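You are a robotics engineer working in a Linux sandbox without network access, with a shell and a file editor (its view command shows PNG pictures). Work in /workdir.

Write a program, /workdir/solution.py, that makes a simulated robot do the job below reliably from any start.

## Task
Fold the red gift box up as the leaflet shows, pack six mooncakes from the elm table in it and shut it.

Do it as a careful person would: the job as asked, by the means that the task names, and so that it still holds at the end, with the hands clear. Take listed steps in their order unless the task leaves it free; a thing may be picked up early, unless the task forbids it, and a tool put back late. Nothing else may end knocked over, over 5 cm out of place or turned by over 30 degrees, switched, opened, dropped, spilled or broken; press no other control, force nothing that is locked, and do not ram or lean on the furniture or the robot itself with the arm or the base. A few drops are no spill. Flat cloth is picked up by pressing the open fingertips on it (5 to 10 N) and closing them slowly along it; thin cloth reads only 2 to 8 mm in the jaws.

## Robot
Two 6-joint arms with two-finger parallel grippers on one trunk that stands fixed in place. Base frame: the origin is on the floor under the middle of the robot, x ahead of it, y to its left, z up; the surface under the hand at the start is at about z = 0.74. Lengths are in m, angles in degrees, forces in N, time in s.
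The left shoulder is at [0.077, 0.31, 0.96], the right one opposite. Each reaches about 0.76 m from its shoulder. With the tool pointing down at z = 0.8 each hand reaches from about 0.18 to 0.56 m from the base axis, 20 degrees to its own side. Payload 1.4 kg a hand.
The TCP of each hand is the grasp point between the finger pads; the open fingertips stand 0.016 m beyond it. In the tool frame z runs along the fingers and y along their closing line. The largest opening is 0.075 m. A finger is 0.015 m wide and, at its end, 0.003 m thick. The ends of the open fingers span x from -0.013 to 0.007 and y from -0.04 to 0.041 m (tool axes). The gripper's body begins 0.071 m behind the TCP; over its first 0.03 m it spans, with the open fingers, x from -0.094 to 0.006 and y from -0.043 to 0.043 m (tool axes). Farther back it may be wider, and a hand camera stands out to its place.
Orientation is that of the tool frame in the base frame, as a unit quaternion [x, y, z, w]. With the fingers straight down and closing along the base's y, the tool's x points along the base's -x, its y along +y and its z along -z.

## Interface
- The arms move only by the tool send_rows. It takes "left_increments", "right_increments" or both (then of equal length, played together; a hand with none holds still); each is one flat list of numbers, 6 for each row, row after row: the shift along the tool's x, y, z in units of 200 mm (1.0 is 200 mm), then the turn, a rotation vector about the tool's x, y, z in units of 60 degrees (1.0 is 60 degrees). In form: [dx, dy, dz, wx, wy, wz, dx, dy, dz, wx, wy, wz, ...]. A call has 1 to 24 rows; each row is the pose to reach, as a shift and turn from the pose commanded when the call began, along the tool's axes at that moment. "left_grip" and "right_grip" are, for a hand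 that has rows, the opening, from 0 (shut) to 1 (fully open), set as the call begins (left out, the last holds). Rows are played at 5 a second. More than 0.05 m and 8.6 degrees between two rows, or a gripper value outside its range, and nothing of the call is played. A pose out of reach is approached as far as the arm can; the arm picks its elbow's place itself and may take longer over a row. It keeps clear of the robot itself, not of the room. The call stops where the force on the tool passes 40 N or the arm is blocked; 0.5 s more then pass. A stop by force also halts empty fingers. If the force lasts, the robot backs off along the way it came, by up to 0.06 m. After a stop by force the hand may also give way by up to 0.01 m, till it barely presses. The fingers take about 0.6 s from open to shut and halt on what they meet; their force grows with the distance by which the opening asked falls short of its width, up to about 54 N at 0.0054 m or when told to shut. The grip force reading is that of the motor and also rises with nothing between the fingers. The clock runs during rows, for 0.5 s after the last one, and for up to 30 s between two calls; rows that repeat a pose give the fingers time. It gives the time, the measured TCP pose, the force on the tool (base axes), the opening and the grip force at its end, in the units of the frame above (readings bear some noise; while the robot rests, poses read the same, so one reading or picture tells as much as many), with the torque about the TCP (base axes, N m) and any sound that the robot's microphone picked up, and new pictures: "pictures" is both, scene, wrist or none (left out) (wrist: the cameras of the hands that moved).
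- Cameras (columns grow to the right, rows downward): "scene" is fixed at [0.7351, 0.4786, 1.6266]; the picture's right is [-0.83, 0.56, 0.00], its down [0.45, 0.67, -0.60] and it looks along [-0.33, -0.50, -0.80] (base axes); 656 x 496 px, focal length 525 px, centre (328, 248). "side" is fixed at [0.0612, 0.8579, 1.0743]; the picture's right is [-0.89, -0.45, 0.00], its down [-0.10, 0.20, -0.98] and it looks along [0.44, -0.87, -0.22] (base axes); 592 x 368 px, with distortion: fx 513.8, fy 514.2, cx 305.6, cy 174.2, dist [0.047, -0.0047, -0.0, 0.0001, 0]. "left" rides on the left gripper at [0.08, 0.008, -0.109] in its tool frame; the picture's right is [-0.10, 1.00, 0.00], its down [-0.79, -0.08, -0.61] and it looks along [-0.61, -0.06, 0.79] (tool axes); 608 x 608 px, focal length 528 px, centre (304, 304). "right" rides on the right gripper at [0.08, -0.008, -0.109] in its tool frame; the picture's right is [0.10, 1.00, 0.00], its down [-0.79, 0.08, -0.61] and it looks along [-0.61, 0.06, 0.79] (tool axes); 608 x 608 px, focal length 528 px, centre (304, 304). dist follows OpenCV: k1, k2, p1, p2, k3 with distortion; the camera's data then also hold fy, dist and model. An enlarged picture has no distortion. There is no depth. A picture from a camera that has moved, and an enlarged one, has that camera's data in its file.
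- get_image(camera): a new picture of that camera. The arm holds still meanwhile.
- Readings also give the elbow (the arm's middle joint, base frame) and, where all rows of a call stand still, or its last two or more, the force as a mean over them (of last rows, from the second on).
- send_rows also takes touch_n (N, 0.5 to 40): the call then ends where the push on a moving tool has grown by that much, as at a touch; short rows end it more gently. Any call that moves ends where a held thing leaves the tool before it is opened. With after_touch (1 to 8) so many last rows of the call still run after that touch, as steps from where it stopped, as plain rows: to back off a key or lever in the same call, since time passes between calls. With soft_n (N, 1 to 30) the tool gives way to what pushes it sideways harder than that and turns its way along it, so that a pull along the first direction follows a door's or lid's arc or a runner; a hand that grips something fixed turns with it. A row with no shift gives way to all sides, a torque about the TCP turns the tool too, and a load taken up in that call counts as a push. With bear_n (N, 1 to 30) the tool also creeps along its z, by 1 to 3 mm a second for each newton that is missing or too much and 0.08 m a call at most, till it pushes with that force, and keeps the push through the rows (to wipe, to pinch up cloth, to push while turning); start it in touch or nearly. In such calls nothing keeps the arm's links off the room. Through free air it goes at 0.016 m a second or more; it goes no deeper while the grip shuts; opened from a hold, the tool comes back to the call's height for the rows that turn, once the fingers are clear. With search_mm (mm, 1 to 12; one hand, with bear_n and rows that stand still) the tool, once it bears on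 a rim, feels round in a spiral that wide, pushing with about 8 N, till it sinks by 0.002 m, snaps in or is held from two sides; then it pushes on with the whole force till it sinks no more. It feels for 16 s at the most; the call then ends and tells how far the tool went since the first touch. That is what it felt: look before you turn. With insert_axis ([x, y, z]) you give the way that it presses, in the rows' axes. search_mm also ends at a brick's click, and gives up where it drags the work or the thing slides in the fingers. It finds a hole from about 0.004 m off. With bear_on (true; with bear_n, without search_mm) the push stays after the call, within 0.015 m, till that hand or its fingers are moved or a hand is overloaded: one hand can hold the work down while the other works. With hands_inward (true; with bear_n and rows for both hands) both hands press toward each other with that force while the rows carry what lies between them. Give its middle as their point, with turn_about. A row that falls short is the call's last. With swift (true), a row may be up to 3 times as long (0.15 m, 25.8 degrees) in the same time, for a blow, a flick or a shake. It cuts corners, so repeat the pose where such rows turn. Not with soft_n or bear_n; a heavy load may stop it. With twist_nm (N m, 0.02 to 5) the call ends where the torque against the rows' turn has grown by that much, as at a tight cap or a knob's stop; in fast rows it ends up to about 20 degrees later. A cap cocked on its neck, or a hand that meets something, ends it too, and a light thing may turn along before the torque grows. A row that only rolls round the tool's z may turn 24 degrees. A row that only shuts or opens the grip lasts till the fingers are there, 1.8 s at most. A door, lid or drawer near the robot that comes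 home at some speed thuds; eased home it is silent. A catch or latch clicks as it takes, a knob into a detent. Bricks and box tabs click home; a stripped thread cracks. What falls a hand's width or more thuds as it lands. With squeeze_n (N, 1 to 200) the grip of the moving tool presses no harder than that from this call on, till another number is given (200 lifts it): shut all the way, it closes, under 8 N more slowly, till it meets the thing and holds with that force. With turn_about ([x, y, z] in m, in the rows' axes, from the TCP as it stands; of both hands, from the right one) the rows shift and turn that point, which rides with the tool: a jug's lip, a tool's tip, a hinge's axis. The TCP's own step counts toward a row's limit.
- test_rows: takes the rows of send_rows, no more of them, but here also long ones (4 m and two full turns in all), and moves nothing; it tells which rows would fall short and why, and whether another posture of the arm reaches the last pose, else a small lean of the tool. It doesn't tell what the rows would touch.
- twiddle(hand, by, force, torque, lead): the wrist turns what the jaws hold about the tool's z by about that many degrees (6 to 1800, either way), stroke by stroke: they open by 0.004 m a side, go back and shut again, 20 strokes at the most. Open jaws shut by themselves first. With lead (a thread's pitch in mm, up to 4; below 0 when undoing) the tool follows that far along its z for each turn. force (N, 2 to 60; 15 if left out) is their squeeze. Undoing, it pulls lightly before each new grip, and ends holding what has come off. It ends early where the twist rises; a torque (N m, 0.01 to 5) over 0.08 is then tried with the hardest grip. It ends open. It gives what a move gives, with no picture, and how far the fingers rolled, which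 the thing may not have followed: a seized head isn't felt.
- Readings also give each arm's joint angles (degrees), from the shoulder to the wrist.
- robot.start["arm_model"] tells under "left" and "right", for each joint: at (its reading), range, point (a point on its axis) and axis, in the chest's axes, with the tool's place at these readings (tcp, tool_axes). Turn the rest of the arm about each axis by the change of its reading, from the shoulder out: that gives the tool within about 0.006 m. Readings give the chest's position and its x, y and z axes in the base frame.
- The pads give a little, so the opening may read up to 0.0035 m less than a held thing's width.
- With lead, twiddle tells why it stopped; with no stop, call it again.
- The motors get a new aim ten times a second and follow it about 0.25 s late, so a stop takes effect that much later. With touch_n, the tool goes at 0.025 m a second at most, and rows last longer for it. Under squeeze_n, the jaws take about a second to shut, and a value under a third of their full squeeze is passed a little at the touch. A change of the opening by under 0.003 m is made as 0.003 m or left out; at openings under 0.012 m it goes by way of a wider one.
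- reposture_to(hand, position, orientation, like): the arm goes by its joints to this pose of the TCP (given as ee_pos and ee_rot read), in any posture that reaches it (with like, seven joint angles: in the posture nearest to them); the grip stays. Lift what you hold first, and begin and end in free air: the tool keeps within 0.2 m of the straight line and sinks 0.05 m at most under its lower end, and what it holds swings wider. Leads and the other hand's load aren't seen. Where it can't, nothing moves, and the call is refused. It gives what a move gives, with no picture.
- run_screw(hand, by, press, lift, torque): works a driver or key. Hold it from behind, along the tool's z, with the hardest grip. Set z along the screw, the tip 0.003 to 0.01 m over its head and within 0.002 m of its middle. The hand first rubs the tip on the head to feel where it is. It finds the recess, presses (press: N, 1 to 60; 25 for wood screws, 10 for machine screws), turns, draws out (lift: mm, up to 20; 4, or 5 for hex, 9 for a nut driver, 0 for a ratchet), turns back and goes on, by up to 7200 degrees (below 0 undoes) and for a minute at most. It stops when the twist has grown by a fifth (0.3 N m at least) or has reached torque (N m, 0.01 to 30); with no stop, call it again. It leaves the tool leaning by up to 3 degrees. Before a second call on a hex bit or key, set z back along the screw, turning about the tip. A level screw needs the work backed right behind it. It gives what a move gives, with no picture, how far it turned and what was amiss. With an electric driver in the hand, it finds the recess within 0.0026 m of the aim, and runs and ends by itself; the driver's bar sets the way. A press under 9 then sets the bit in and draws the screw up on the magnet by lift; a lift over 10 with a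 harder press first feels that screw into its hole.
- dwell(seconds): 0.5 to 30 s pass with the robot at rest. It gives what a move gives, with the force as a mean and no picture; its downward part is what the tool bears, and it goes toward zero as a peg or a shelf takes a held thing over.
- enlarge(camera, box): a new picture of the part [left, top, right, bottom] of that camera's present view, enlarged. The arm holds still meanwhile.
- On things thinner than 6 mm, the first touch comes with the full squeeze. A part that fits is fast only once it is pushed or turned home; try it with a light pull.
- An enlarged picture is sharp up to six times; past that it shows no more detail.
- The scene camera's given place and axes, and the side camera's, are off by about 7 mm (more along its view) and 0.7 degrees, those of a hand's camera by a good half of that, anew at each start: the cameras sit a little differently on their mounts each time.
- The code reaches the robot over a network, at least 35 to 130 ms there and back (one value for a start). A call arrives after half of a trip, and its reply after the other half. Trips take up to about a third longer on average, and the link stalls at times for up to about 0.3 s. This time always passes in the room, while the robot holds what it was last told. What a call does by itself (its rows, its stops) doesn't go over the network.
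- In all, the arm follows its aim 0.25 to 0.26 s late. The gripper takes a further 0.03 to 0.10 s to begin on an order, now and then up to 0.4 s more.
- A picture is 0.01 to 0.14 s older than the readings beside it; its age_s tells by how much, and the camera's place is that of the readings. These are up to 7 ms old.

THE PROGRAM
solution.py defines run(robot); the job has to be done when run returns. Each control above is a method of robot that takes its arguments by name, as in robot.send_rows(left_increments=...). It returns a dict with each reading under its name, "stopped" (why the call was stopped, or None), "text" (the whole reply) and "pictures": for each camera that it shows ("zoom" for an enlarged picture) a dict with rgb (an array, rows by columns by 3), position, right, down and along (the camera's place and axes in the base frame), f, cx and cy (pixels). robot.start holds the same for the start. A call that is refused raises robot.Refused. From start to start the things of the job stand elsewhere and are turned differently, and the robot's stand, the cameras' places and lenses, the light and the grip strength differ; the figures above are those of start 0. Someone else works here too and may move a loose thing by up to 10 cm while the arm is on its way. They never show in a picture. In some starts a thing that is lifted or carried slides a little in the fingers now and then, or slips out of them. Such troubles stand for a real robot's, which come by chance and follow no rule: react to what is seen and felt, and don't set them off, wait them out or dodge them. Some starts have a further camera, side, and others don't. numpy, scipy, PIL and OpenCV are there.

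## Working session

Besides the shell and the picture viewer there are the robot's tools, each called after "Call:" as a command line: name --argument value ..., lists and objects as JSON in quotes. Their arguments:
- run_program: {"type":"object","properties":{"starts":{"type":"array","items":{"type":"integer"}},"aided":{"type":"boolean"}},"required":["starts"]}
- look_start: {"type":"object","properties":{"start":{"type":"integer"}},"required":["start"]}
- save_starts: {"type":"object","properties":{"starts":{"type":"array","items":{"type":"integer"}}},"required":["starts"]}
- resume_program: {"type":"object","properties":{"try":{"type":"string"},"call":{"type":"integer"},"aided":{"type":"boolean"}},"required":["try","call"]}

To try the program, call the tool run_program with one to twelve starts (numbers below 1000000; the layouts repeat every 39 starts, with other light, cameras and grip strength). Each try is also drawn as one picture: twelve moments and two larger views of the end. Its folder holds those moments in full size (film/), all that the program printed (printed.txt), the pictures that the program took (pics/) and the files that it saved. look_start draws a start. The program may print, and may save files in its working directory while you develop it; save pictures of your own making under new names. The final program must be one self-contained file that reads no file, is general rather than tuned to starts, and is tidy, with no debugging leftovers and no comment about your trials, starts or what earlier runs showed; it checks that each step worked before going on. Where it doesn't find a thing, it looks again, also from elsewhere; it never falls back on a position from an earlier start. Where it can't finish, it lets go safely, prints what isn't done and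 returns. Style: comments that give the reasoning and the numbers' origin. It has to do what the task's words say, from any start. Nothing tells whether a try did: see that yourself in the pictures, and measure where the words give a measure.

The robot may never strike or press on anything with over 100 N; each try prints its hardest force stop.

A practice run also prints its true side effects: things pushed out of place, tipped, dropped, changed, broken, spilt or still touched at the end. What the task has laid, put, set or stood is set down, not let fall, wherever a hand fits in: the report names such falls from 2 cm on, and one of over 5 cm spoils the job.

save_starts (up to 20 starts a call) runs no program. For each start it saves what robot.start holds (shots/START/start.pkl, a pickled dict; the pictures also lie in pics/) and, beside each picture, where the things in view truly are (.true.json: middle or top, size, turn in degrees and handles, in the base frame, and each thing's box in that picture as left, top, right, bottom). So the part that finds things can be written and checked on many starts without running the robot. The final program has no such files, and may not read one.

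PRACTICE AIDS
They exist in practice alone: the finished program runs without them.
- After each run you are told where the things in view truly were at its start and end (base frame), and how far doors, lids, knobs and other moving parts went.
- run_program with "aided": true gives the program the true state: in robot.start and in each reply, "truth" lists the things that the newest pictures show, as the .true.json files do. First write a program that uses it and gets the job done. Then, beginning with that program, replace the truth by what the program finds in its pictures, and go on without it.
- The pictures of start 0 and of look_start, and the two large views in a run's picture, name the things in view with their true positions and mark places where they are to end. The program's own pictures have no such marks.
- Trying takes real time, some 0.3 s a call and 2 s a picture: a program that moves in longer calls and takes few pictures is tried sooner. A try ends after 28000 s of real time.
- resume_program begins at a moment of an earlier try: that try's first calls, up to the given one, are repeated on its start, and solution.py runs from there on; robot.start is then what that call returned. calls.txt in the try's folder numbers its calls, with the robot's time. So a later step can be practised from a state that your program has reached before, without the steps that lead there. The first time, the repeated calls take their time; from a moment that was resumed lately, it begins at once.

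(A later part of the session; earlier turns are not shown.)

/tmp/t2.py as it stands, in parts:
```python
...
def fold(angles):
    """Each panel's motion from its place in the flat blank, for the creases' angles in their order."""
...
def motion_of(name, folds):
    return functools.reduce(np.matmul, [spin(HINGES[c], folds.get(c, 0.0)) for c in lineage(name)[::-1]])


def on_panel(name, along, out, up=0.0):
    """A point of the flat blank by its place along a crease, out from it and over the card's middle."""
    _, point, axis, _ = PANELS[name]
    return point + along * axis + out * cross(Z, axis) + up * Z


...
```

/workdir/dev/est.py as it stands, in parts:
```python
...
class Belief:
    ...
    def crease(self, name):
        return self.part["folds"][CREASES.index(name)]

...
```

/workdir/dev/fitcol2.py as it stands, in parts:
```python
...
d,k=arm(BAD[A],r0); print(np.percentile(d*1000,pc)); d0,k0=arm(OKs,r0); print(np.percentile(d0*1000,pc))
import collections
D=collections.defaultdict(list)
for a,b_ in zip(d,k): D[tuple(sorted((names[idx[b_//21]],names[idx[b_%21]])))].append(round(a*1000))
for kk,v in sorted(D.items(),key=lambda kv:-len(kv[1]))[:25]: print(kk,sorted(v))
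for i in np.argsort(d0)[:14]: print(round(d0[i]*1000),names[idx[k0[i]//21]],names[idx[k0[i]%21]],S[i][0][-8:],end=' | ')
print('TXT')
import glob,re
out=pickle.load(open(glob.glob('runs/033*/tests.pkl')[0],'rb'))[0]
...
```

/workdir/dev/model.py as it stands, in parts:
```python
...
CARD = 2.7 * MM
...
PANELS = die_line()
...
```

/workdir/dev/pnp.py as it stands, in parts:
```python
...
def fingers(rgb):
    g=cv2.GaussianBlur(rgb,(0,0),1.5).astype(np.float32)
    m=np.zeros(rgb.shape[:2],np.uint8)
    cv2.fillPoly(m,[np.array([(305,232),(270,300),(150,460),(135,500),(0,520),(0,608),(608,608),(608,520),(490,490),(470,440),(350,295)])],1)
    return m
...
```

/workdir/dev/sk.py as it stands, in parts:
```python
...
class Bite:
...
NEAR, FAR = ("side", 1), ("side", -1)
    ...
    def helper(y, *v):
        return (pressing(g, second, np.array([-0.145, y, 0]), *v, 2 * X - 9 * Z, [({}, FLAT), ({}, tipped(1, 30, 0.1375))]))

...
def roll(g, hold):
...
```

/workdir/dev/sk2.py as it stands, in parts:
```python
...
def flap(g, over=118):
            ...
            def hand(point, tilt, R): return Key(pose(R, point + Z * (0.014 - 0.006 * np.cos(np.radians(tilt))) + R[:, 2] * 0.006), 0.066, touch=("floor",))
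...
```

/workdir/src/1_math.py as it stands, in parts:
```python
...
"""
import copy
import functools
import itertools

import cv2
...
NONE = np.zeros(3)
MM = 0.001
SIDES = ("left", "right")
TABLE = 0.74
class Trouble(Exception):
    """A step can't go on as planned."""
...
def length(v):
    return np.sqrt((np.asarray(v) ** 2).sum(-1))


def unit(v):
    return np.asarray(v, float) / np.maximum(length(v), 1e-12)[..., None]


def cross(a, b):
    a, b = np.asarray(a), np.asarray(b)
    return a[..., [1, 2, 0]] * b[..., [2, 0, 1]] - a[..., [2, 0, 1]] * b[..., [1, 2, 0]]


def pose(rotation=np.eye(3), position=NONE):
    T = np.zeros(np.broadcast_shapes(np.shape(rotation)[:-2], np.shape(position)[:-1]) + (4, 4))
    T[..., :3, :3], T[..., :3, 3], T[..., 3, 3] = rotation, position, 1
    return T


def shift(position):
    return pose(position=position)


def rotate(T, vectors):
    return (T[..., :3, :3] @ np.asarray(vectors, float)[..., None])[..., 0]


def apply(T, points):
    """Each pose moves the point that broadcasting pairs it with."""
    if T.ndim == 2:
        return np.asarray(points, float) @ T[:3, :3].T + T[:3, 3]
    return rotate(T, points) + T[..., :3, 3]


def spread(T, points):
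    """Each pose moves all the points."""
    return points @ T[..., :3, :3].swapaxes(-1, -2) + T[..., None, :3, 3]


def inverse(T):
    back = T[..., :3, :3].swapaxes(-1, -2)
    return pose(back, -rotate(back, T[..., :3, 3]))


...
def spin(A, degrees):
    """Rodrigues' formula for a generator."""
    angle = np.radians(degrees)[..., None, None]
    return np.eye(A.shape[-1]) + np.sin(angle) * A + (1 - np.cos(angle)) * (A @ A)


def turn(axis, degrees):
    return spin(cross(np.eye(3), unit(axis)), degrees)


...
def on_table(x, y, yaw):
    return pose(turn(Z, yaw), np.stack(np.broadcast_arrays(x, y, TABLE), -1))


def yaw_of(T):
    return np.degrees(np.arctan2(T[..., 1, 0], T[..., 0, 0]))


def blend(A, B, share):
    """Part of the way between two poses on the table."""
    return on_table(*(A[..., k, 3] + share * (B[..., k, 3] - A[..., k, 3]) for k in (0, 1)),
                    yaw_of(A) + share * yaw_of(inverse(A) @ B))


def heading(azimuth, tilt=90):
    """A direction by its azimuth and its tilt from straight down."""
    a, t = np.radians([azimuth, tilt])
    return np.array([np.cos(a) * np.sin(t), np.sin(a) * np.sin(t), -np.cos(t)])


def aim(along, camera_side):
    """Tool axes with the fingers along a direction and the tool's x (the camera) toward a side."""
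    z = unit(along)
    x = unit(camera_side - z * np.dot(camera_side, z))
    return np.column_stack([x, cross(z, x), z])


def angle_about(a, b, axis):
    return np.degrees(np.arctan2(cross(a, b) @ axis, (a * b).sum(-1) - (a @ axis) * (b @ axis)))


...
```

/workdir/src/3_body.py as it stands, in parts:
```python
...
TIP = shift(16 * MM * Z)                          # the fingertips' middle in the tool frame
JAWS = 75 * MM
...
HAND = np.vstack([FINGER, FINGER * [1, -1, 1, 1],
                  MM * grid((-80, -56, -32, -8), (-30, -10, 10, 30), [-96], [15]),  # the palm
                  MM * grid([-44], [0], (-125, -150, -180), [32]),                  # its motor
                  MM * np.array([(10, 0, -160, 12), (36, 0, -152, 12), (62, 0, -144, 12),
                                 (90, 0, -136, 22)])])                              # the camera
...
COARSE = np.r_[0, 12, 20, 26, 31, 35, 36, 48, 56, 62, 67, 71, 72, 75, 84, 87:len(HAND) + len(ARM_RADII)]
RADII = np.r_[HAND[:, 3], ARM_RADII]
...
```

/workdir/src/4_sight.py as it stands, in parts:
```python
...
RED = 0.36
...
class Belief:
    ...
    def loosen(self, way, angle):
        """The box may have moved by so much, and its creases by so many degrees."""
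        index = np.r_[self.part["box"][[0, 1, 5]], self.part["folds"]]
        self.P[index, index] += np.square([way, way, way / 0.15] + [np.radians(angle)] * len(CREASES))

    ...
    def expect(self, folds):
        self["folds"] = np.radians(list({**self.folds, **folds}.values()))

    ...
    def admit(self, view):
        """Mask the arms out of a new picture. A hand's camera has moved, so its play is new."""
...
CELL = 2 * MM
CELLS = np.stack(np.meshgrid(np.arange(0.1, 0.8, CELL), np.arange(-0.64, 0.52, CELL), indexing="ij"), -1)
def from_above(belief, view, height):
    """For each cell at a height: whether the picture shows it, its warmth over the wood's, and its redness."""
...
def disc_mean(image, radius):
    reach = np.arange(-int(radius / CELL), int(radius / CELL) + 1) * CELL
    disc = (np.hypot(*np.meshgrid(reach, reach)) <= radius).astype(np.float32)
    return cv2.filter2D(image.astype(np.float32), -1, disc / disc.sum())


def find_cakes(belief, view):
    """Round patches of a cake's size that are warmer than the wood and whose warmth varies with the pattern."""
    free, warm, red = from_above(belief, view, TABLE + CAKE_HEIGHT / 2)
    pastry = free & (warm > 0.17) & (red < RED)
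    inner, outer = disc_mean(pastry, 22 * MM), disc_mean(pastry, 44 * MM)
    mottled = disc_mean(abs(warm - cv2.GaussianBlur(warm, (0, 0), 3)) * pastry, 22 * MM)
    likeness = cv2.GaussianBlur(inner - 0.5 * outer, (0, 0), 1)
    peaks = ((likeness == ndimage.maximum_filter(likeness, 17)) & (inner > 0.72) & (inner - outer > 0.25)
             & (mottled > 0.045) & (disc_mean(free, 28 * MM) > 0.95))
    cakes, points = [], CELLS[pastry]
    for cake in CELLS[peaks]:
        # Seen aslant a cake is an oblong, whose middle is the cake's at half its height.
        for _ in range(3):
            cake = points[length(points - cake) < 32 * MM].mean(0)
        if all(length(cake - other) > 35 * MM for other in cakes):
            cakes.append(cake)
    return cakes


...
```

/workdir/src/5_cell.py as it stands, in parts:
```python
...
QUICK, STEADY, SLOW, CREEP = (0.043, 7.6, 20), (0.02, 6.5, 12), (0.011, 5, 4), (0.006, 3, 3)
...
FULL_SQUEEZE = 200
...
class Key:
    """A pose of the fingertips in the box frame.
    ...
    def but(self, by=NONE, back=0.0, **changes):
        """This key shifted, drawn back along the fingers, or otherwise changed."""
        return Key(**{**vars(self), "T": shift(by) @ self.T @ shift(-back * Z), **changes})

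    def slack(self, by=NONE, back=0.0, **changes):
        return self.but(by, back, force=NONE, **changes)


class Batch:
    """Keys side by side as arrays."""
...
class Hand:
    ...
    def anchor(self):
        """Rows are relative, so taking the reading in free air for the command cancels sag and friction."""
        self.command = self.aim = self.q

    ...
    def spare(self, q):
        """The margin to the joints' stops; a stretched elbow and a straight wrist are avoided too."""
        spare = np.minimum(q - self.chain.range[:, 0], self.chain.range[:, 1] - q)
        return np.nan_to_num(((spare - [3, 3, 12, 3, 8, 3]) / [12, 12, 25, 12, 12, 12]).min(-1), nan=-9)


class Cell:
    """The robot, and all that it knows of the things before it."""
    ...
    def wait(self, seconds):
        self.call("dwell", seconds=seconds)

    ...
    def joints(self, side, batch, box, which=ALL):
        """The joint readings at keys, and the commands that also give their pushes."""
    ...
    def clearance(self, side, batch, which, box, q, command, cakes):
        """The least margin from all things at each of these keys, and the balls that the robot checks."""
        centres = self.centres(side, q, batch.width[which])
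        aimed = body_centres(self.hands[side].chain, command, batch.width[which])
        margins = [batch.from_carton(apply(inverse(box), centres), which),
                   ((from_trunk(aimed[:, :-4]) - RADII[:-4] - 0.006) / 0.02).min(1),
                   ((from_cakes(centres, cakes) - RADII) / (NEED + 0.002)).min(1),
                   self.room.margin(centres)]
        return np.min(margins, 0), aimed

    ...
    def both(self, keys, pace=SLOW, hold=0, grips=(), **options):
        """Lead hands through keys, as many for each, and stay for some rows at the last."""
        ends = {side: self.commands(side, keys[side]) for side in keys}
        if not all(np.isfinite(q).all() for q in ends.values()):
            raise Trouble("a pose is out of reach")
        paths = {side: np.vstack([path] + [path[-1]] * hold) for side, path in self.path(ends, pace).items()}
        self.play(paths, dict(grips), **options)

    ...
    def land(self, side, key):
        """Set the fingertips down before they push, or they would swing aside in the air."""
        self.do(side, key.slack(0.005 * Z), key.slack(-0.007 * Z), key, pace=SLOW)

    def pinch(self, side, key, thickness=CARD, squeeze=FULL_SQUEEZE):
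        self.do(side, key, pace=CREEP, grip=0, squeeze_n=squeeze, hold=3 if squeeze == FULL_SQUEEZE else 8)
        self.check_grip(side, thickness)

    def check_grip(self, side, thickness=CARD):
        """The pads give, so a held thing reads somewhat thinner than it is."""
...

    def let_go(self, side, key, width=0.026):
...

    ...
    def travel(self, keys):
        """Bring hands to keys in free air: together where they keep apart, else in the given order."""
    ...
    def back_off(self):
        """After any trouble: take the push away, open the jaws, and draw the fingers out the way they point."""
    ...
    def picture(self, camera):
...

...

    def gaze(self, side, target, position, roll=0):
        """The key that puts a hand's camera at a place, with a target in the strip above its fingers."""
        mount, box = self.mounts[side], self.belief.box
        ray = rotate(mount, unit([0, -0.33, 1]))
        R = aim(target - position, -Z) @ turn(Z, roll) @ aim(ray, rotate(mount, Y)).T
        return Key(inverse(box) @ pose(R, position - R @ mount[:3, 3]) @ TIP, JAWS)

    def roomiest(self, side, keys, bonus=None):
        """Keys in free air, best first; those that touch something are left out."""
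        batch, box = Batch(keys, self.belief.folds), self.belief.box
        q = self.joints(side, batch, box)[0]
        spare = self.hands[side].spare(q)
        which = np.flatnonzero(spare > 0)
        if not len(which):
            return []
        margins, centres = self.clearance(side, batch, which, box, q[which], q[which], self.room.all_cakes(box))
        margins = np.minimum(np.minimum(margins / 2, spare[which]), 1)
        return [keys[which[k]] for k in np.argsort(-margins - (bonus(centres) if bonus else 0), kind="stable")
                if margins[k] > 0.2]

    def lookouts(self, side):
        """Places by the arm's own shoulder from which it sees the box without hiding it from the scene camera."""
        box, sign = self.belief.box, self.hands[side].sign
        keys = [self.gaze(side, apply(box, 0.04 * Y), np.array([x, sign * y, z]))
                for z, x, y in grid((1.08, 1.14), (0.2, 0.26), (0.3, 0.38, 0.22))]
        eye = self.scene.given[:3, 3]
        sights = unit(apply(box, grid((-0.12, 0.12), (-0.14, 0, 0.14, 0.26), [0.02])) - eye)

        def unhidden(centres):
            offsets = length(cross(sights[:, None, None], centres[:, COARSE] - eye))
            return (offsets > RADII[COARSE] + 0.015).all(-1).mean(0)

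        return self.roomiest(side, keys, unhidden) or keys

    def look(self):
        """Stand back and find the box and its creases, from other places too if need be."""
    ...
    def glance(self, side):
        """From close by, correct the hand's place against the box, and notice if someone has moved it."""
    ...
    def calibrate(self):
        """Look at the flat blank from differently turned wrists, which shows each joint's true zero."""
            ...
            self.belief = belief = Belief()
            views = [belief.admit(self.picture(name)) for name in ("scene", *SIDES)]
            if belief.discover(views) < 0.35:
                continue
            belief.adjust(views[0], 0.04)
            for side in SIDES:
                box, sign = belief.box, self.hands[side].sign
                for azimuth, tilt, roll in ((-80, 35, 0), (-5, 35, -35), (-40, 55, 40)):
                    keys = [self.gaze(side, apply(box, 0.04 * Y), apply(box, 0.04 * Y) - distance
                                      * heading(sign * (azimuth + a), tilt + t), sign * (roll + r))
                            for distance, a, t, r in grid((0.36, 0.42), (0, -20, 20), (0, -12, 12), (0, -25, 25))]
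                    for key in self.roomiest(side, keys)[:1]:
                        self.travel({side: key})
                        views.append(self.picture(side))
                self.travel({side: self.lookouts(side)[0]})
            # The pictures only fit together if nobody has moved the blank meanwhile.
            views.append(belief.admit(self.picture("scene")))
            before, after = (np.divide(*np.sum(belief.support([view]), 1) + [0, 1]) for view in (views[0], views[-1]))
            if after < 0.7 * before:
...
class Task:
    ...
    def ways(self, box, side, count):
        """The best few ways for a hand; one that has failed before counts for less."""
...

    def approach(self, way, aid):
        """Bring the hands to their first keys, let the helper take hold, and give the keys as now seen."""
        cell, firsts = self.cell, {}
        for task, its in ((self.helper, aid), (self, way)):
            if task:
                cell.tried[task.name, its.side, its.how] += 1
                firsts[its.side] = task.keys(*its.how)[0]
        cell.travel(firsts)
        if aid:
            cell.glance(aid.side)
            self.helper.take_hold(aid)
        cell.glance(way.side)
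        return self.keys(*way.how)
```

```bash
cd /workdir; python3 - <<'E'
import re
p='src/1_math.py'; s=open(p).read()
s=s.replace("import copy\nimport functools\nimport itertools\n","import collections\nimport contextlib\nimport copy\nimport functools\nimport itertools\nimport re\n")
open(p,'w').write(s)
p='src/3_body.py'; s=open(p).read()
s+='''

def from_cakes(centres, cakes):
    """The distance of each centre from the nearest cake; cakes are given by the middles of their tops."""
    offsets = centres[..., None, :] - cakes
    return np.hypot(np.maximum(length(offsets[..., :2]) - CAKE_RADIUS, 0), np.maximum(offsets[..., 2], 0)).min(-1, initial=1)
'''
open(p,'w').write(s)
p='src/4_sight.py'; s=open(p).read()
i=s.index("def find_cakes")
s=s[:i]+'''def find_cakes(free, warm, red):
    """Round patches of a cake's size that are warmer than the wood and whose warmth varies with the pattern."""
    pastry = free & (warm > 0.17) & (red < RED)
    inner, outer = disc_mean(pastry, 22 * MM), disc_mean(pastry, 44 * MM)
    mottled = disc_mean(abs(warm - cv2.GaussianBlur(warm, (0, 0), 3)) * pastry, 22 * MM)
    likeness = cv2.GaussianBlur(inner - 0.5 * outer, (0, 0), 1)
    peaks = ((likeness == ndimage.maximum_filter(likeness, 17)) & (inner > 0.72) & (inner - outer > 0.25)
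             & (mottled > 0.045) & (disc_mean(free, 28 * MM) > 0.95))
    cakes, points = [], CELLS[pastry]
    for cake in CELLS[peaks]:
        # Seen aslant a cake is an oblong, whose middle is the cake's at half its height.
        for _ in range(3):
            cake = points[length(points - cake) < 32 * MM].mean(0)
        if all(length(cake - other) > 35 * MM for other in cakes):
            cakes.append(cake)
    return cakes


def cell_of(point):
    return tuple(np.clip(np.rint((point[:2] - CELLS[0, 0]) / CELL).astype(int), 0, np.array(CELLS.shape[:2]) - 1))


def in_tray(point):
    return abs(point[0]) < 95 * MM and abs(point[1]) < 72 * MM


class Room:
    """The table's near edge, its right end (a wall stands there), the leaflet, and the cakes.

    Loose cakes are kept in the base frame and packed ones in the box frame, by the middles of their tops.
    """

    NARROWEST = -0.43  # the right arm's foot needs so much room, so the wall is no nearer

    def __init__(self):
        self.edge, self.end, self.leaflet = 0.15, self.NARROWEST, np.array([[1.0, 0, TABLE]])
        self.loose, self.packed = [], []

    def all_cakes(self, box):
        return np.reshape(self.loose + [apply(box, cake) for cake in self.packed], (-1, 3))

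    def margin(self, centres):
        """For each pose of an arm, its margin from the wall with its sill and from the leaflet."""
        centres, radii = centres[:, COARSE], RADII[COARSE]
        wall = centres[..., 1] - self.end - 0.015 * (centres[..., 2] > 0.95)
        leaflet = cdist(centres.reshape(-1, 3), self.leaflet).min(1).reshape(wall.shape) - 0.005
        return (np.minimum(wall, leaflet) - radii).min(1) / 0.02

    def survey(self, belief, views):
        """Nothing makes a cell look like the table but the table, so one picture's word is enough."""
        seen = table = np.zeros(CELLS.shape[:2], bool)
        for view in views:
            free, warm, _ = from_above(belief, view, TABLE)
            seen, table = seen | free, table | (free & (warm > -0.25))
        (x, y), (box_x, box_y) = np.moveaxis(CELLS, -1, 0), belief.box[:2, 3]

        def border(values, where, start):
            """Coming from a start on the table, the last value at which the table shows."""
            lines = np.unique(values[where & (values <= start)])[::-2]
            shown = np.array([table[line].sum() > 0.5 * seen[line].sum() > 5
                              for line in (where & (values == value) for value in lines)])
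            return lines[ndimage.binary_opening(shown, np.ones(6))].min(initial=start)

        self.edge = border(x, abs(y - box_y) < 0.25, box_x)
        self.end = min(border(y, abs(x - self.edge - 0.15) < 0.12, box_y), self.NARROWEST)
        standing = disc_mean(seen & ~table & (x > self.edge + 0.25) & (y > self.end + 0.04), 14 * MM) > 0.9
        standing = disc_mean(standing, 12 * MM) > 0.001
        # The leaflet leans back from its foot, and rises by less than 1.5 in 1.
        depth = np.cumsum(standing, 0) * CELL
        face = np.dstack([CELLS, TABLE + 1.5 * depth])[::5, ::7][(standing & (depth < 0.13))[::5, ::7]]
        self.leaflet = face if len(face) else self.leaflet

    def notice(self, belief, view):
        """Cakes in a picture replace those known near them; those where it shows bare wood are gone."""
        free, warm, red = from_above(belief, view, TABLE + CAKE_HEIGHT / 2)
        bare = disc_mean(free & (abs(warm) < 0.17) & (red < RED / 2), 22 * MM) > 0.9
        found = [np.append(cake, TABLE + CAKE_HEIGHT) for cake in find_cakes(free, warm, red)]
        found = [cake for cake in found if cake[0] > self.edge + 0.015 and self.end < cake[1] < 0.42
                 and not in_tray(apply(inverse(belief.box), cake))]
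        self.loose = found + [cake for cake in self.loose if not bare[cell_of(cake)]
                              and all(length(cake - new) > 40 * MM for new in found)]
        return found
'''
open(p,'w').write(s)

p='src/5_cell.py'; s=open(p).read()
a=s.index("    def gaze("); b=s.index("    def roomiest")
s=s[:a]+'''    def gaze(self, side, position, roll=0):
        """The key with the fingertips at a place, and the box in the part of the picture that they leave free."""
        mount, box = inverse(TIP) @ self.mounts[side], self.belief.box
        own, eye = aim(rotate(mount, [0, -0.33, 1]), rotate(mount, Y)), position
        for _ in range(3):
            T = pose(aim(apply(box, 0.04 * Y) - eye, Z) @ turn(Z, roll) @ own.T, position)
            eye = apply(T, mount[:3, 3])
        return Key(inverse(box) @ T, JAWS)

'''+s[b:]
s=s.replace('''        keys = [self.gaze(side, apply(box, 0.04 * Y), np.array([x, sign * y, z]))
                for z, x, y in grid((1.08, 1.14), (0.2, 0.26), (0.3, 0.38, 0.22))]''','''        keys = [self.gaze(side, np.array([x, sign * y, z]))
                for z, x, y in grid((0.98, 1.05), (0.26, 0.32), (0.25, 0.33, 0.18))]''')
s=s.replace('''                    keys = [self.gaze(side, apply(box, 0.04 * Y), apply(box, 0.04 * Y) - distance
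                                      * heading(sign * (azimuth + a), tilt + t), sign * (roll + r))
                            for distance, a, t, r in grid((0.36, 0.42), (0, -20, 20), (0, -12, 12), (0, -25, 25))]''','''                    keys = [self.gaze(side, box[:3, 3] - distance * heading(sign * (azimuth + a), tilt + t), sign * (roll + r))
                            for distance, a, t, r in grid((0.23, 0.29), (0, -20, 20), (0, -12, 12), (0, -25, 25))]''')
s=s.replace('''                   ((from_cakes(centres''','''                   (length(aimed[:, len(HAND) - 1, None] - aimed[:, -3:]).min(1) - 0.08) / 0.03,  # camera to upper arm
                   ((from_cakes(centres''')
a=s.index("    def approach(")
s=s[:a]+'''    def approach(self, way, aid):
        """Bring the hands to their first keys, let the helper take hold, and give the keys as now seen."""
        cell, firsts = self.cell, {aid.side: self.helper.keys(*aid.how)[0]} if aid else {}
        cell.travel({**firsts, way.side: self.keys(*way.how)[0]})
        if aid:
            cell.glance(aid.side)
            self.helper.take_hold(aid)
        cell.glance(way.side)
        return self.keys(*way.how)

    def blame(self, way, aid):
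        for task, its in ((self, way), (self.helper, aid)):
            if its:
                self.cell.tried[task.name, its.side, its.how] += 1
'''
open(p,'w').write(s)
E
cat > src/6_steps.py <<'E'


# ------------------------------------------------------------------------------------------------
# Taking hold of card. A crease is stiff up to some 25 degrees and soft beyond. Let go, it springs
# back to about 0.58 of the angle at which it was held, if that lasted 8 s or more; so a panel that
# is to stand square by itself is held near 147 degrees.

FLAT = np.eye(4)
SETTING = 9
OVER = 147
PANEL_LENGTH = {"side": 41.1 * MM, "inner": 40.1 * MM, "flap": 32.5 * MM}
SLANTS, FLIPS = (0, -20, 20, -35, 35, -50, 50), (1, -1)
AZIMUTHS = range(0, 360, 30)
FRONT, LID = ("front", "rim", "inner"), ("back", "lid", "flap")


def corner_rise(slant):
    """A slanted finger stands on a corner of its end, so its middle is higher."""
    return 4 * MM * abs(np.sin(np.radians(slant)))


class Bite:
    """A way for the jaws to take a panel: where along its crease, how slanted, and which way round."""

    def __init__(self, name, along, slant, flip):
        self.name, self.along, self.slant, self.flip = name, along, slant, flip
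        self.axis = PANELS[name][2]
        self.out = cross(Z, self.axis)
        self.touch = (name, PANELS[name][0])

    def axes(self, slant):
        """The fingers on the flat panel's faces, pointing at its crease."""
        z = turn(Z, slant) @ -self.out
        return np.column_stack([cross(self.flip * Z, z), self.flip * Z, z])

    def held(self, folds, out, floor=FLAT, width=0.004, force=NONE):
        """The panel between the jaws, their tips so far out from the crease."""
        T = floor @ motion_of(self.name, folds) @ pose(self.axes(self.slant), on_panel(self.name, self.along, out))
        return Key(T, width, force, folds=folds, touch=self.touch, floor=floor)

    def edge(self, folds, floor):
        length_of_panel = PANEL_LENGTH[self.name if self.name in PANEL_LENGTH else self.name[0]]
        return apply(floor @ motion_of(self.name, folds), on_panel(self.name, self.along, length_of_panel, -CARD / 2))

    def lift(self, shape, lean, push, loads):
        """Keys that take a panel off the table; shape gives the carton's folds and floor along the way.

        The outer finger lands beside the free edge and lifts it by friction. The edge hangs on a
        corner of the finger's end, so once there is room below, the hand slants and skews to walk
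        that corner under it. Then the card slides in between the fingers.
        """
        clear, keys = 0.024 * 0.2 / self.edge(*shape(0.2))[2], []
        for share, width, depth, slant, skew in (
                (0, 0.07, 0, 0, -6), (0.8 * clear, 0.06, 0, 0, -6), (clear, 0.06, 0, self.slant, -6),
                (clear + 0.06, 0.045, 0, self.slant, 5), (0.6, 0.03, 0, self.slant, 2),
                (1, 0.019, 0, self.slant, 0), (1, 0.019, 0.024, self.slant, 0)):
            folds, floor = shape(share)
            edge = self.edge(folds, floor)
            rise = unit(self.edge(*shape(share + 0.01)) - edge)
            force = push * cross(self.axis, rise) + np.interp(share, [0, 0.4, 1], [0, *loads]) * rise
            R = turn(self.axis, 83 - (lean - 7) * share ** 2) @ turn(self.out, skew * np.sign(self.slant))
            tip = edge + R @ (width / 2 * Z - (depth - corner_rise(slant)) * self.out)
            keys.append(Key(pose(R @ self.axes(slant), tip), width, force, -self.flip * width / 2 * Y, folds, self.touch, floor))
        beside = keys[0].but(0.012 * self.out, force=-6 * Z)
        return [beside.slack(0.05 * Z), beside, keys[0].but(force=keys[0].force - 4 * Z)] + keys[1:]

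    def straddle(self, width, inside, press=8):
        """Both fingertips level with the floor, the inner one bearing on it so far inside the crease."""
        return self.held({self.name: 90}, 0).but(
            self.out * (width / 2 - inside) + (CARD / 2 + 1.25 * corner_rise(self.slant)) * Z,
            width=width, force=-press * Z, at=self.flip * width / 2 * Y, folds={})


LIFT_KEYS = 9


def take_edge(cell, side, keys):
    """Play a lift and shut the jaws on the card."""
    cell.land(side, keys[1])
    cell.do(side, keys[2], pace=(0.008, 6, 3))
    for key in keys[3:LIFT_KEYS]:
        cell.do(side, key, pace=(0.012, 4, 5), grip=key.width)
    cell.pinch(side, key.but(force=key.force / 2))


def take_side(cell, side, bite):
    """One finger pins the floor by the crease, and the other, in closing, wipes the side upright."""
    cell.land(side, bite.straddle(0.066, 0.012))
    stages = [bite.straddle(0.04, 0.008), bite.straddle(0.02, 0.006),
              bite.straddle(0.02, 0.002, 10), bite.straddle(0.008, 0.003)]
    for key in stages if cell.belief.folds[bite.name] < 60 else stages[1:2]:
        cell.do(side, key, grip=key.width, hold=2)
    upright = bite.held({bite.name: 90}, 0.016)
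    cell.do(side, upright)
    cell.pinch(side, upright)


def beak(wall, outer, across, force, slant, flip, folds=(), along=0.0):
    """The jaws at the front or back wall, seen from the side, in mm.

    outer is the outer fingertip, out from the box's middle and up; across leads from it to the
    other fingertip, inward and up; the force is inward and up too.
    """
    s = 1 if wall == "back" else -1
    outer, across = MM * np.array([0, s * outer[0], outer[1]]), MM * np.array([0, -s * across[0], across[1]])
    R = turn(X, angle_about(-s * Y, across, X) + 90 * s) @ Bite(wall, 0, slant, flip).axes(slant)
    T = pose(R, outer + across / 2 + corner_rise(slant) * Z + along * X)
    return Key(T, length(across), (0, -s * force[0], force[1]), folds=folds, touch=FRONT + LID)


def outside(name, out, folds, off=0):
    """The y and z of a point so far out on a panel's outer face and so far off it, all in mm."""
    return apply(motion_of(name, folds), on_panel(name, 0, out * MM, -CARD / 2 - off * MM))[1:] / MM


def pressing(point, tilt, azimuth, roll, width, force, **rest):
    """The fingertips bearing on a level face."""
    R = aim(heading(azimuth, tilt), -heading(azimuth + roll))
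    return Key(pose(R, np.asarray(point) + corner_rise(tilt) * Z), width, -force * Z, **rest)


# ------------------------------------------------------------------------------------------------
# The helping hand. The blank weighs next to nothing, so all but the sides need it held down.

class Hold(Task):
    """Both open fingertips bear on card that still lies flat."""

    def __init__(self, cell, places, force):
        super().__init__(cell)
        self.grid, self.force = [places, (0, 15, 30), AZIMUTHS, (0, 180)], force

    def keys(self, y, *lean):
        key = pressing([0, y, CARD], *lean, 0.06, self.force, touch=("floor",) + FRONT + LID)
        return [key.slack(0.07 * Z), key]

    def cost(self, y, tilt, azimuth, roll):
        return tilt / 300 + (tilt == 0 and roll > 0)

    def take_hold(self, way):
        self.cell.land(way.side, self.keys(*way.how)[1])

    def release(self, way):
        above, key = self.keys(*way.how)
        self.cell.do(way.side, key.slack(), above)

    def leave(self, way):
        self.release(way)
        self.cell.travel({way.side: self.cell.lookouts(way.side)[0]})


class Pin(Hold):
    """The shut fingers bear on the far side, near enough to its crease to keep it flat while the floor tips."""

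    def __init__(self, cell):
        super().__init__(cell, (0.045, 0.02, -0.02, -0.045), 18)
        self.grid[1:] = (5, 20, 35), AZIMUTHS, (0, -90, 90)

    def keys(self, y, *lean):
        key = pressing([-0.105, y, CARD], *lean, 0, self.force, touch=("floor", ("side", FAR)),
                       folds={("side", FAR): RaiseSides.TIPPED}, floor=tipped(RaiseSides.TIPPED))
        return [key.slack(0.05 * Z, folds={}, floor=FLAT), key]

    def cost(self, y, tilt, azimuth, roll):
        return tilt / 300


class Clamp(Hold):
    """The jaws hold the finished front wall, which is stiff, from above."""

    THICKNESS = 9.4 * MM

    def __init__(self, cell):
        Task.__init__(self, cell)
        self.grid = [SLANTS, FLIPS, (0, -0.04, 0.04)]

    def keys(self, slant, flip, along):
        key = beak("front", (83, 26), (24, 0), (0, 0), slant, flip, along=along)
        return [key.but(0.05 * Z), key]

    def cost(self, slant, flip, along):
        return abs(slant) / 300 + 2 * abs(along)

    def take_hold(self, way):
        key = self.keys(*way.how)[1]
        self.cell.do(way.side, key, hold=1)
        self.cell.pinch(way.side, key, self.THICKNESS)

    def release(self, way):
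        self.cell.let_go(way.side, self.keys(*way.how)[1], 0.024)


# ------------------------------------------------------------------------------------------------
# The leaflet's steps. Each one says what it expects of the creases; the next look finds the truth.

def tipped(angle):
    """The floor's motion when it tips about the far side's crease."""
    return spin(HINGES["side", FAR], -angle)


class RaiseSides(Task):
    """Lift the near edge with the far side pinned: that creases both sides, so that fingers get behind them."""

    TIPPED = 52
    grid = [((30, 30), (38, 22)), (OVER, 115, 95), (0, -0.03, 0.03), (-30, 30), FLIPS]
    shared = slice(LIFT_KEYS + 1)

    def __init__(self, cell):
        super().__init__(cell)
        self.helper = Pin(cell)

    def keys(self, lift, over, *how):
        near, far, (tilt, lean) = ("side", NEAR), ("side", FAR), lift
        bite, down = Bite(near, *how), -4 * Z
        return (bite.lift(lambda u: ({near: 5 * u, far: tilt * u}, tipped(tilt * u)), lean, 4, (0.9, 1.5))
                + [bite.held({near: a, far: self.TIPPED}, 0.022, tipped(b)) for a, b in ((20, self.TIPPED), (50, 20), (80, 6))]
                + [bite.held({near: a}, 0.022, force=down) for a in np.linspace(95, over, 3)]
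                + [bite.held({near: 0.6 * over}, 0.022), bite.held({near: 0.6 * over}, 0.022, width=0.03).but(back=0.05)])

    def cost(self, lift, over, *how):
        return (OVER - over) / 150

    def do(self, way, aid):
        cell, side, keys = self.cell, way.side, self.approach(way, aid)
        take_edge(cell, side, keys)
        keys = keys[LIFT_KEYS:]
        cell.do(side, keys[0])
        cell.wait(5)
        self.helper.leave(aid)
        cell.belief.expect({("side", NEAR): 0.58 * way.how[1], ("side", FAR): 0.5 * self.TIPPED})
        cell.do(side, *keys[1:3])
        cell.do(side, *keys[3:6], pace=SLOW)
        cell.wait(SETTING if way.how[1] == OVER else 2)
        cell.do(side, keys[6])
        cell.let_go(side, keys[6], 0.03)


class FoldSide(Task):
    """Pinch a side from above and lay it over onto the floor; pressed down, the table takes the reaction."""

    grid = [(OVER, OVER - 7), (0, -0.045, 0.045), SLANTS, FLIPS]

    def __init__(self, cell, name):
        self.cell, self.name = cell, name

    def keys(self, over, *how):
        bite = Bite(self.name, *how)
        return ([bite.straddle(0.066, 0.012).slack(0.06 * Z), bite.straddle(0.066, 0.012)]
                + [bite.held({self.name: a}, 0.017, force=-4 * Z) for a in np.linspace(105, over, 3)]
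                + [bite.held({self.name: 88}, 0.019), bite.held({self.name: 88}, 0.019, width=0.03).but(back=0.05)])

    def cost(self, over, along, slant, flip):
        return (OVER - over) / 25 + abs(slant) / 400 + abs(along)

    def do(self, way, aid):
        cell, side, keys = self.cell, way.side, self.approach(way, aid)
        take_side(cell, side, Bite(self.name, *way.how[1:]))
        cell.belief.expect({self.name: 0.58 * way.how[0]})
        cell.do(side, *keys[2:5])
        cell.wait(SETTING)
        cell.do(side, keys[5])
        cell.let_go(side, keys[5], 0.03)


class FoldTab(Task):
    """An ear or a wing: the jaws come round it, shut, turn it over, bring it back to square and open."""

    def do(self, way, aid):
        cell, side, keys = self.cell, way.side, self.approach(way, aid)
        cell.do(side, keys[1], hold=1)
        cell.pinch(side, keys[2])
        cell.belief.expect({self.name: 0.58 * self.over})
        cell.do(side, *keys[3:6], pace=(0.012, 7.5, 12))
        cell.check_grip(side)
        cell.wait(SETTING)
        cell.do(side, keys[6], pace=(0.02, 7.5, 12))
        cell.let_go(side, keys[6], 0.022)
        self.helper.release(aid)


class FoldEar(FoldTab):
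    """The wrist may start part of the way round, with the jaws opened wider, to spare its roll."""

    grid = [(0, 12, 24, 36), FLIPS, (0, 18, 34)]

    def __init__(self, cell, name):
        self.cell, self.name = cell, name
        # The front wall pushes its ears home as it rises; the back wall would jam on its own.
        self.over = OVER if name[0] == "back ear" else 135
        folds = self.folds
        places = (-0.1, -0.135) * (abs(folds["front"]) < 8) + (0.16, 0.19, 0.22) * (abs(folds["back"] + folds["lid"]) < 8)
        self.helper = Clamp(cell) if front_is_rolled(folds) else Hold(cell, places or (0,), 16)

    def keys(self, lean, flip, ahead):
        wall, rest, out = PANELS[self.name][0], self.folds[self.name], 0.024
        bite = Bite(self.name, 0, -self.name[1] * PANELS[self.name][2][0] * (90 - lean), flip)

        def at(angle, width=0.004):
            return bite.held({wall: self.folds[wall], self.name: angle}, out, width=width)

        first, skew = rest + ahead, np.tan(np.radians(ahead))
        start = at(first, 0.028 + 0.03 * skew)
        start = start.but(-flip * start.T[:3, 1] * (out + 0.004) * skew, folds={})
        return ([start.but(back=0.05), start] + [at(a) for a in np.linspace(first, self.over, 4)]
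                + [at(86), at(86, 0.022).but(back=0.05)])

    def cost(self, lean, flip, ahead):
        return ahead / 200 + lean / 400


class CreaseRim(Task):
    """Crease the rim before the wall goes up: it is the stiffer of the two creases and would stay flat."""

    sides = ("left",)
    grid = [(12, 20), (0, -0.018, 0.018), (-30, 30), FLIPS]
    shared = slice(LIFT_KEYS + 1)
    # The front, rim and inner creases and the push downward. With the front wall steep, the push
    # bends the rim; then the wall is laid down again over it.
    STAGES = ((70, 10, 9, 8), (78, 20, 18, 16), (78, 32, 20, 20), (66, 44, 18, 18), (45, 62, 16, 12),
              (15, 95, 15, 6), (28, 56, 4, 0))

    def __init__(self, cell):
        super().__init__(cell)
        self.helper = Hold(cell, (0.02, 0.04), 22)

    def keys(self, lean, *how):
        def shape(u):
            return {"front": 58 * u, "rim": 9 * min(u / 0.45, 1), "inner": 7 * min(u / 0.45, 1)}, FLAT

        bite = Bite("inner", *how)
        keys = [bite.held(dict(zip(FRONT, stage)), 0.024, force=-stage[3] * Z) for stage in self.STAGES]
        return bite.lift(shape, lean, 4.5, (4, 2.5)) + keys + [keys[-1].but(back=0.05, width=0.03)]

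    def do(self, way, aid):
        cell, side, keys = self.cell, way.side, self.approach(way, aid)
        take_edge(cell, side, keys)
        keys = keys[LIFT_KEYS:]
        cell.do(side, keys[0], pace=SLOW)
        self.helper.leave(aid)
        cell.belief.expect({"front": 23, "rim": 60, "inner": 3})
        for key in keys[1:6]:
            cell.do(side, key, pace=CREEP, hold=1)
        cell.wait(SETTING)
        cell.do(side, keys[6])
        cell.let_go(side, keys[6], 0.03)


class LockFront(Task):
    """Clamped lightly at the top, the inner wall's tabs stand over their slots; a push drags them in."""

    sides = ("left",)

    def __init__(self, cell, along=0.0):
        super().__init__(cell)
        self.grid = [SLANTS[:5], FLIPS, (along,)]

    def keys(self, slant, flip, along):
        key = beak("front", (84, 26), (26, 0), (0, 0), slant, flip, dict(zip(FRONT, (90, 80, 98))), along)
        return [key.but(0.05 * Z), key, key.but(force=-24 * Z)]

    def cost(self, slant, flip, along):
        return abs(slant) / 200

    def push(self, side, key):
        cell = self.cell
        cell.do(side, key, hold=1)
        cell.do(side, key, grip=0, squeeze_n=10, hold=9)
        for force in (6, 12, 18, 24):
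            if cell.clicks < 2:
                cell.do(side, key.but(force=-force * Z), pace=(0.004, 3, 3), hold=3)
        cell.do(side, Key(cell.tip(side)), grip=0.014, squeeze_n=FULL_SQUEEZE, hold=4)
        cell.let_go(side, key)

    def do(self, way, aid):
        self.push(way.side, self.approach(way, aid)[1])


class RollFront(Task):
    """The outer finger pushes the front wall upright; the other rides on the inner wall and rolls it down."""

    sides = ("left",)
    grid = [SLANTS[:5], FLIPS]
    shared = slice(9)
    # The outer fingertip, the way to the other, the push, and the creases as they then are.
    STAGES = (((162, 65), (27, 36), (0, 0), ()), ((162, 11), (27, 36), (0, 0), ()), ((140, 11), (27, 36), (0, 0), ()),
              ((120, 17), (27, 36), (1, 0), (36, 68, 4)), ((97, 21), (27, 36), (2, 0), (50, 70, 4)),
              ((85, 24), (27, 36), (5, 0), (70, 65, 4)), ((76, 26), (27, 36), (6, 0), (90, 60, 3)),
              ((76, 26), (36, 27), (3, -2), (90, 75, 4)), ((76, 25), (38, 17), (2, -6), (90, 92, 8)),
              ((76, 23), (37, 10), (1, -12), (90, 95, 25)), ((76, 19), (34, 5), (1, -12), (90, 95, 40)),
              ((76, 15), (26, 1), (0, -8), (90, 92, 62)), ((76, 12), (18, 0), (0, -6), (90, 80, 88)))

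    def __init__(self, cell):
        super().__init__(cell)
        self.helper = Hold(cell, (0.03, 0.05), 22)

    def keys(self, slant, flip):
        return [beak("front", *stage[:3], slant, flip, zip(FRONT, stage[3])) for stage in self.STAGES]

    def cost(self, slant, flip):
        return abs(slant) / 200

    def do(self, way, aid):
        cell, side, keys = self.cell, way.side, self.approach(way, aid)
        cell.do(side, *keys[1:3])
        cell.do(side, *keys[3:7], pace=CREEP, hold=2)
        for key in keys[7:]:
            cell.do(side, key, pace=CREEP)
            cell.do(side, key, grip=key.width, hold=2)
            if key is keys[8]:
                self.helper.leave(aid)
        cell.belief.expect({"front": 90, "rim": 80, "inner": 98,
                            **{(name, s): 89 for name in ("side", "front ear") for s in (NEAR, FAR)}})
        lock = LockFront(cell)
        lock.push(side, lock.keys(*way.how, 0.0)[1])


class LiftLid(Task):
    """Take the flap's edge off the table and pull it up, which creases the lid and the back wall."""

    sides = ("right",)
    grid = [(14, 22), (0, -0.04, 0.04), (-30, 30), FLIPS]

    def __init__(self, cell):
        super().__init__(cell)
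        self.helper = Hold(cell, (0.02, 0.035), 26)

    def keys(self, lean, *how):
        def shape(u):
            soft = np.interp(u, [0, 0.6, 1], [0, 1, 0.45])
            return {"back": 50 * u - 12 * soft, "lid": 11 * soft, "flap": 1.5 * soft}, FLAT

        bite = Bite("flap", *how)
        eased = bite.held({"back": 30, "lid": 26}, 0.017)
        return bite.lift(shape, lean, 4, (1.5, 0.5)) + [bite.held({"back": 60, "lid": 25}, 0.017, force=12 * Z),
                                                        eased, eased.but(back=0.05, width=0.03)]

    def do(self, way, aid):
        cell, side, keys = self.cell, way.side, self.approach(way, aid)
        take_edge(cell, side, keys)
        cell.belief.expect({"back": 31, "lid": 22})
        cell.do(side, keys[-3])
        cell.wait(5)
        cell.do(side, keys[-2])
        cell.let_go(side, keys[-2], 0.03)
        self.helper.release(aid)


class FoldWing(FoldTab):
    """The lid follows the hand easily, so it may be raised or lowered to suit the wrist."""

    sides = ("right",)
    grid = [(25, 45, 55, 65, 80), FLIPS, (0, 25, 50), (0, -10, 10)]
    over = OVER

    def __init__(self, cell, name):
        self.cell, self.name, self.helper = cell, name, Clamp(cell)

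    def keys(self, slant, flip, ahead, raised):
        sign, rest = PANELS[self.name][2][1], self.folds
        bite = Bite(self.name, sign * 0.036, -sign * slant, flip)

        def at(angle, raised=0, width=0.004):
            return bite.held({"back": rest["back"] + raised, "lid": rest["lid"], self.name: angle}, 0.018, width=width)

        now, first = at(rest[self.name]).T, min(rest[self.name] + ahead, 100)
        start = at(first, width=0.03 + 0.0003 * ahead)
        start = start.but(now[:3, 3] - start.T[:3, 3], folds={})
        return [start.but(-0.05 * now[:3, 2]), start, at(first), at((first + 115) / 2, raised / 2), at(115, raised),
                at(self.over, raised), at(86), at(86, width=0.022).but(back=0.05)]

    def cost(self, slant, flip, ahead, raised):
        return ahead / 300 + abs(raised) / 200


class FoldFlap(FoldTab):
    """The flap is left short of square: its spring against the front wall is what keeps the lid shut."""

    sides = ("right",)
    grid = [(30, 20, 10), (0, -0.04, 0.04), SLANTS, FLIPS]
    name, over = "flap", 120

    def __init__(self, cell):
        self.cell, self.helper = cell, Clamp(cell)

    def keys(self, low, *how):
        bite, rest = Bite("flap", *how), self.folds
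        start = bite.held(rest, 0.016, width=0.034)

        def at(raised, angle, **rest):
            return bite.held({"back": raised / 2, "lid": raised / 2, "flap": angle}, 0.017, **rest)

        return [start.but(back=0.05), start, start.but(width=0.004),
                at((low + rest["back"] + rest["lid"]) / 2, max(60, rest["flap"])), at(low, 95),
                at(low, self.over, force=2 * Y - 2 * Z), at(45, 68), at(45, 68, width=0.022).but(back=0.05)]

    def cost(self, low, along, slant, flip):
        return (30 - low) / 200 + abs(slant) / 400


def shut_by(gap, flap=70):
    """The creases with the lid so many degrees short of level."""
    return {"back": 88, "lid": 92 - gap, "flap": flap}


class PushLid(Task):
    """The shut fingers sweep the back wall upright from behind, push the lid over, and brace the wall."""

    grid = [SLANTS[:5], FLIPS]
    shared = slice(12, 17)

    def keys(self, *how):
        def finger(point, tilt, force, folds):
            return beak("back", point, 2 * heading(90 - tilt)[1::-1], force, *how, folds)

        def on(back, lid, out, tilt, force=(0, 0), off=1):
            folds = {"back": back, "lid": lid}
            return finger(outside("lid", out, folds, off), tilt, force, folds)

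        back, lid = self.folds["back"], self.folds["lid"]
        return [on(back, lid, 175, 55, off=25), on(back, lid, 112, 55, off=22),
                on(max(back, 30), max(lid, 40), 108, 55), on(max(back, 45), max(lid, 55), 85, 52, (1, 0)),
                on(58, max(lid, 52), 40, 50, (3, 0)), finger((87, 31), 48, (6, 0), {"back": 72, "lid": 35}),
                finger((76, 28), 45, (7, 0), {"back": 90, "lid": 30}),
                on(88, -8, 60, 50, off=25), on(88, 2, 110, 50, off=8),
                on(88, 30, 80, 45, (4, -3), 0), on(88, 48, 78, 42, (2.5, -2.5), 0), on(88, 59, 74, 40, (1.5, -2.5), 0),
                on(88, 66, 60, 42, off=30)] + [
            finger(point, 45, (force, 0), shut_by(20))
            for point, force in (((110, 85), 0), ((105, 27), 0), ((77, 27), 1), ((77, 27), 8), ((100, 32), 0), ((120, 90), 0))]

    def cost(self, slant, flip):
        return abs(slant) / 200


class ShutLid(Task):
    """The left hand lays one finger's face on the flap and the other on the lid, and turns both down.

    So pushed the flap stands just past square, and its edge passes inside the front wall. Before
    that, this hand sits astride the front wall so that the right one can't push the box away.
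    """

    sides = ("left",)
    grid = [SLANTS[:5], FLIPS]
    shared = slice(5, 10)

    def __init__(self, cell):
        super().__init__(cell)
        self.helper = PushLid(cell)

    def keys(self, slant, flip):
        def key(gap, force, short=0, up=0):
            folds = shut_by(gap, 101)
            tip = outside("flap", 13.5, folds)
            normal = outside("flap", 13.5, folds, 1) - tip
            tip = tip + short * (outside("lid", 1, folds) - outside("lid", 0, folds)) + (0, up)
            key = beak("front", tip * [-1, 1], -70 * normal, force, slant, flip, folds if short == 0 else shut_by(gap))
            return key.but(at=-0.035 * np.sign(key.T[1, 1]) * Y)

        seat, ready = beak("front", (77, 28), (15, 12), (0, -10), slant, flip), key(18, (0, 0), 34, 70)
        return [seat.slack([0, -0.012, 0.045]), seat, seat.slack([0, -0.06, 0.018]), ready.but(-0.05 * Y), ready,
                key(18, (0, -3), 34), key(19, (2, -3), 12), key(21, (8, -5)), key(15, (8, -6)), key(8, (8, -7)),
                key(8, (0, -4), 6), key(8, (0, 0), 14, 6), key(8, (0, 0), 30, 50)]

    def cost(self, slant, flip):
        return abs(slant) / 300

    def do(self, way, aid):
        cell, left, right = self.cell, self.keys(*way.how), self.helper.keys(*aid.how)
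        cell.travel({"left": left[0], "right": right[0].but(width=0)})
        cell.glance("left")
        cell.do("left", left[1].slack(-0.004 * Y), left[1], pace=SLOW)
        cell.glance("right")
        right = self.helper.keys(*aid.how)
        cell.do("right", right[1])
        for part in (right[2:7], right[7:12]):
            cell.both({"right": part, "left": [left[1].but(force=left[1].force - key.force * Y) for key in part]},
                      (0.012, 6, 6))
            cell.wait(4)
        cell.belief.expect({"back": 90, "lid": 58})
        cell.do("left", left[1].slack(), *left[2:4])
        cell.do("left", left[4], grip=left[4].width)
        cell.hands["left"].anchor()
        cell.do("left", left[5], pace=SLOW)
        cell.do("right", *right[12:15])
        cell.hands["right"].anchor()
        cell.do("right", right[15])
        for key, brace in zip(left[6:11], (15, 16, 16, 16, 15)):
            cell.both({"left": [key], "right": [right[brace]]}, (0.008, 6, 6), hold=1)
        cell.belief.expect({"back": 86, "lid": 88, "flap": 89})
        cell.both({"left": left[11:], "right": right[17:]}, STEADY)


class PressLid(Task):
    """Press the lid home near its front edge."""

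    grid = [(0, 15, 30), AZIMUTHS]

    def keys(self, tilt, azimuth):
        key = pressing([0, -0.042, 0.045], tilt, azimuth, 0, 0, 10, touch=LID)
        return [key.slack(0.06 * Z), key.slack(0.004 * Z), key]

    def cost(self, tilt, azimuth):
        return tilt / 200

    def do(self, way, aid):
        cell, keys = self.cell, self.approach(way, aid)
        cell.do(way.side, *keys[1:], pace=(0.008, 6, 4))
        cell.belief.expect({"back": 86, "lid": 95, "flap": 85})
        cell.wait(4)
        cell.do(way.side, *keys[1::-1])


def front_is_rolled(folds):
    return folds["front"] > 75 and folds["rim"] + folds["inner"] > 150


# ------------------------------------------------------------------------------------------------
# Moving the box to where the wrists can reach round it. The box frame stays put during a move.

def moved(key, motion, share, **changes):
    part = blend(on_table(0, 0, 0), shift(TABLE * Z) @ motion, share)
    part = shift(-TABLE * Z) @ part
    return key.but(T=part @ key.T, floor=part, **changes)


class Drag(Task):
    """The flat blank slides under the fingertips of both hands; they slip a little, so it may take several goes."""

    sides = ("left",)
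    PRESS = 7

    def __init__(self, cell, goal, places=(-0.095, -0.05)):
        super().__init__(cell)
        self.goal, self.motion = goal, inverse(cell.belief.box) @ goal
        self.grid = [places, (0, 0.05), (5, 20, 35), range(90, 271, 45), (0, 180)]
        self.helper = Drag(cell, goal, (0.2, 0.16)) if places[0] < 0 else None

    def keys(self, y, x, *lean):
        key = pressing([x, y, CARD], *lean, 0.03, self.PRESS, touch=("floor",) + FRONT + LID)
        way = apply(self.motion, key.T[:3, 3]) - key.T[:3, 3]
        pull = key.force + 0.4 * self.PRESS * way / max(length(way), 0.02)  # the table's friction
        end = moved(key, self.motion, 1)
        return [key.slack(0.05 * Z), key] + [moved(key, self.motion, u, force=pull) for u in (0.2, 0.6, 1)] + [end.slack(0.05 * Z)]

    def cost(self, y, x, tilt, azimuth, roll):
        return tilt / 200

    def do(self, way, aid):
        cell, keys = self.cell, {way.side: self.keys(*way.how), aid.side: self.helper.keys(*aid.how)}
        cell.travel({side: keys[side][0] for side in keys})
        cell.glance(way.side)
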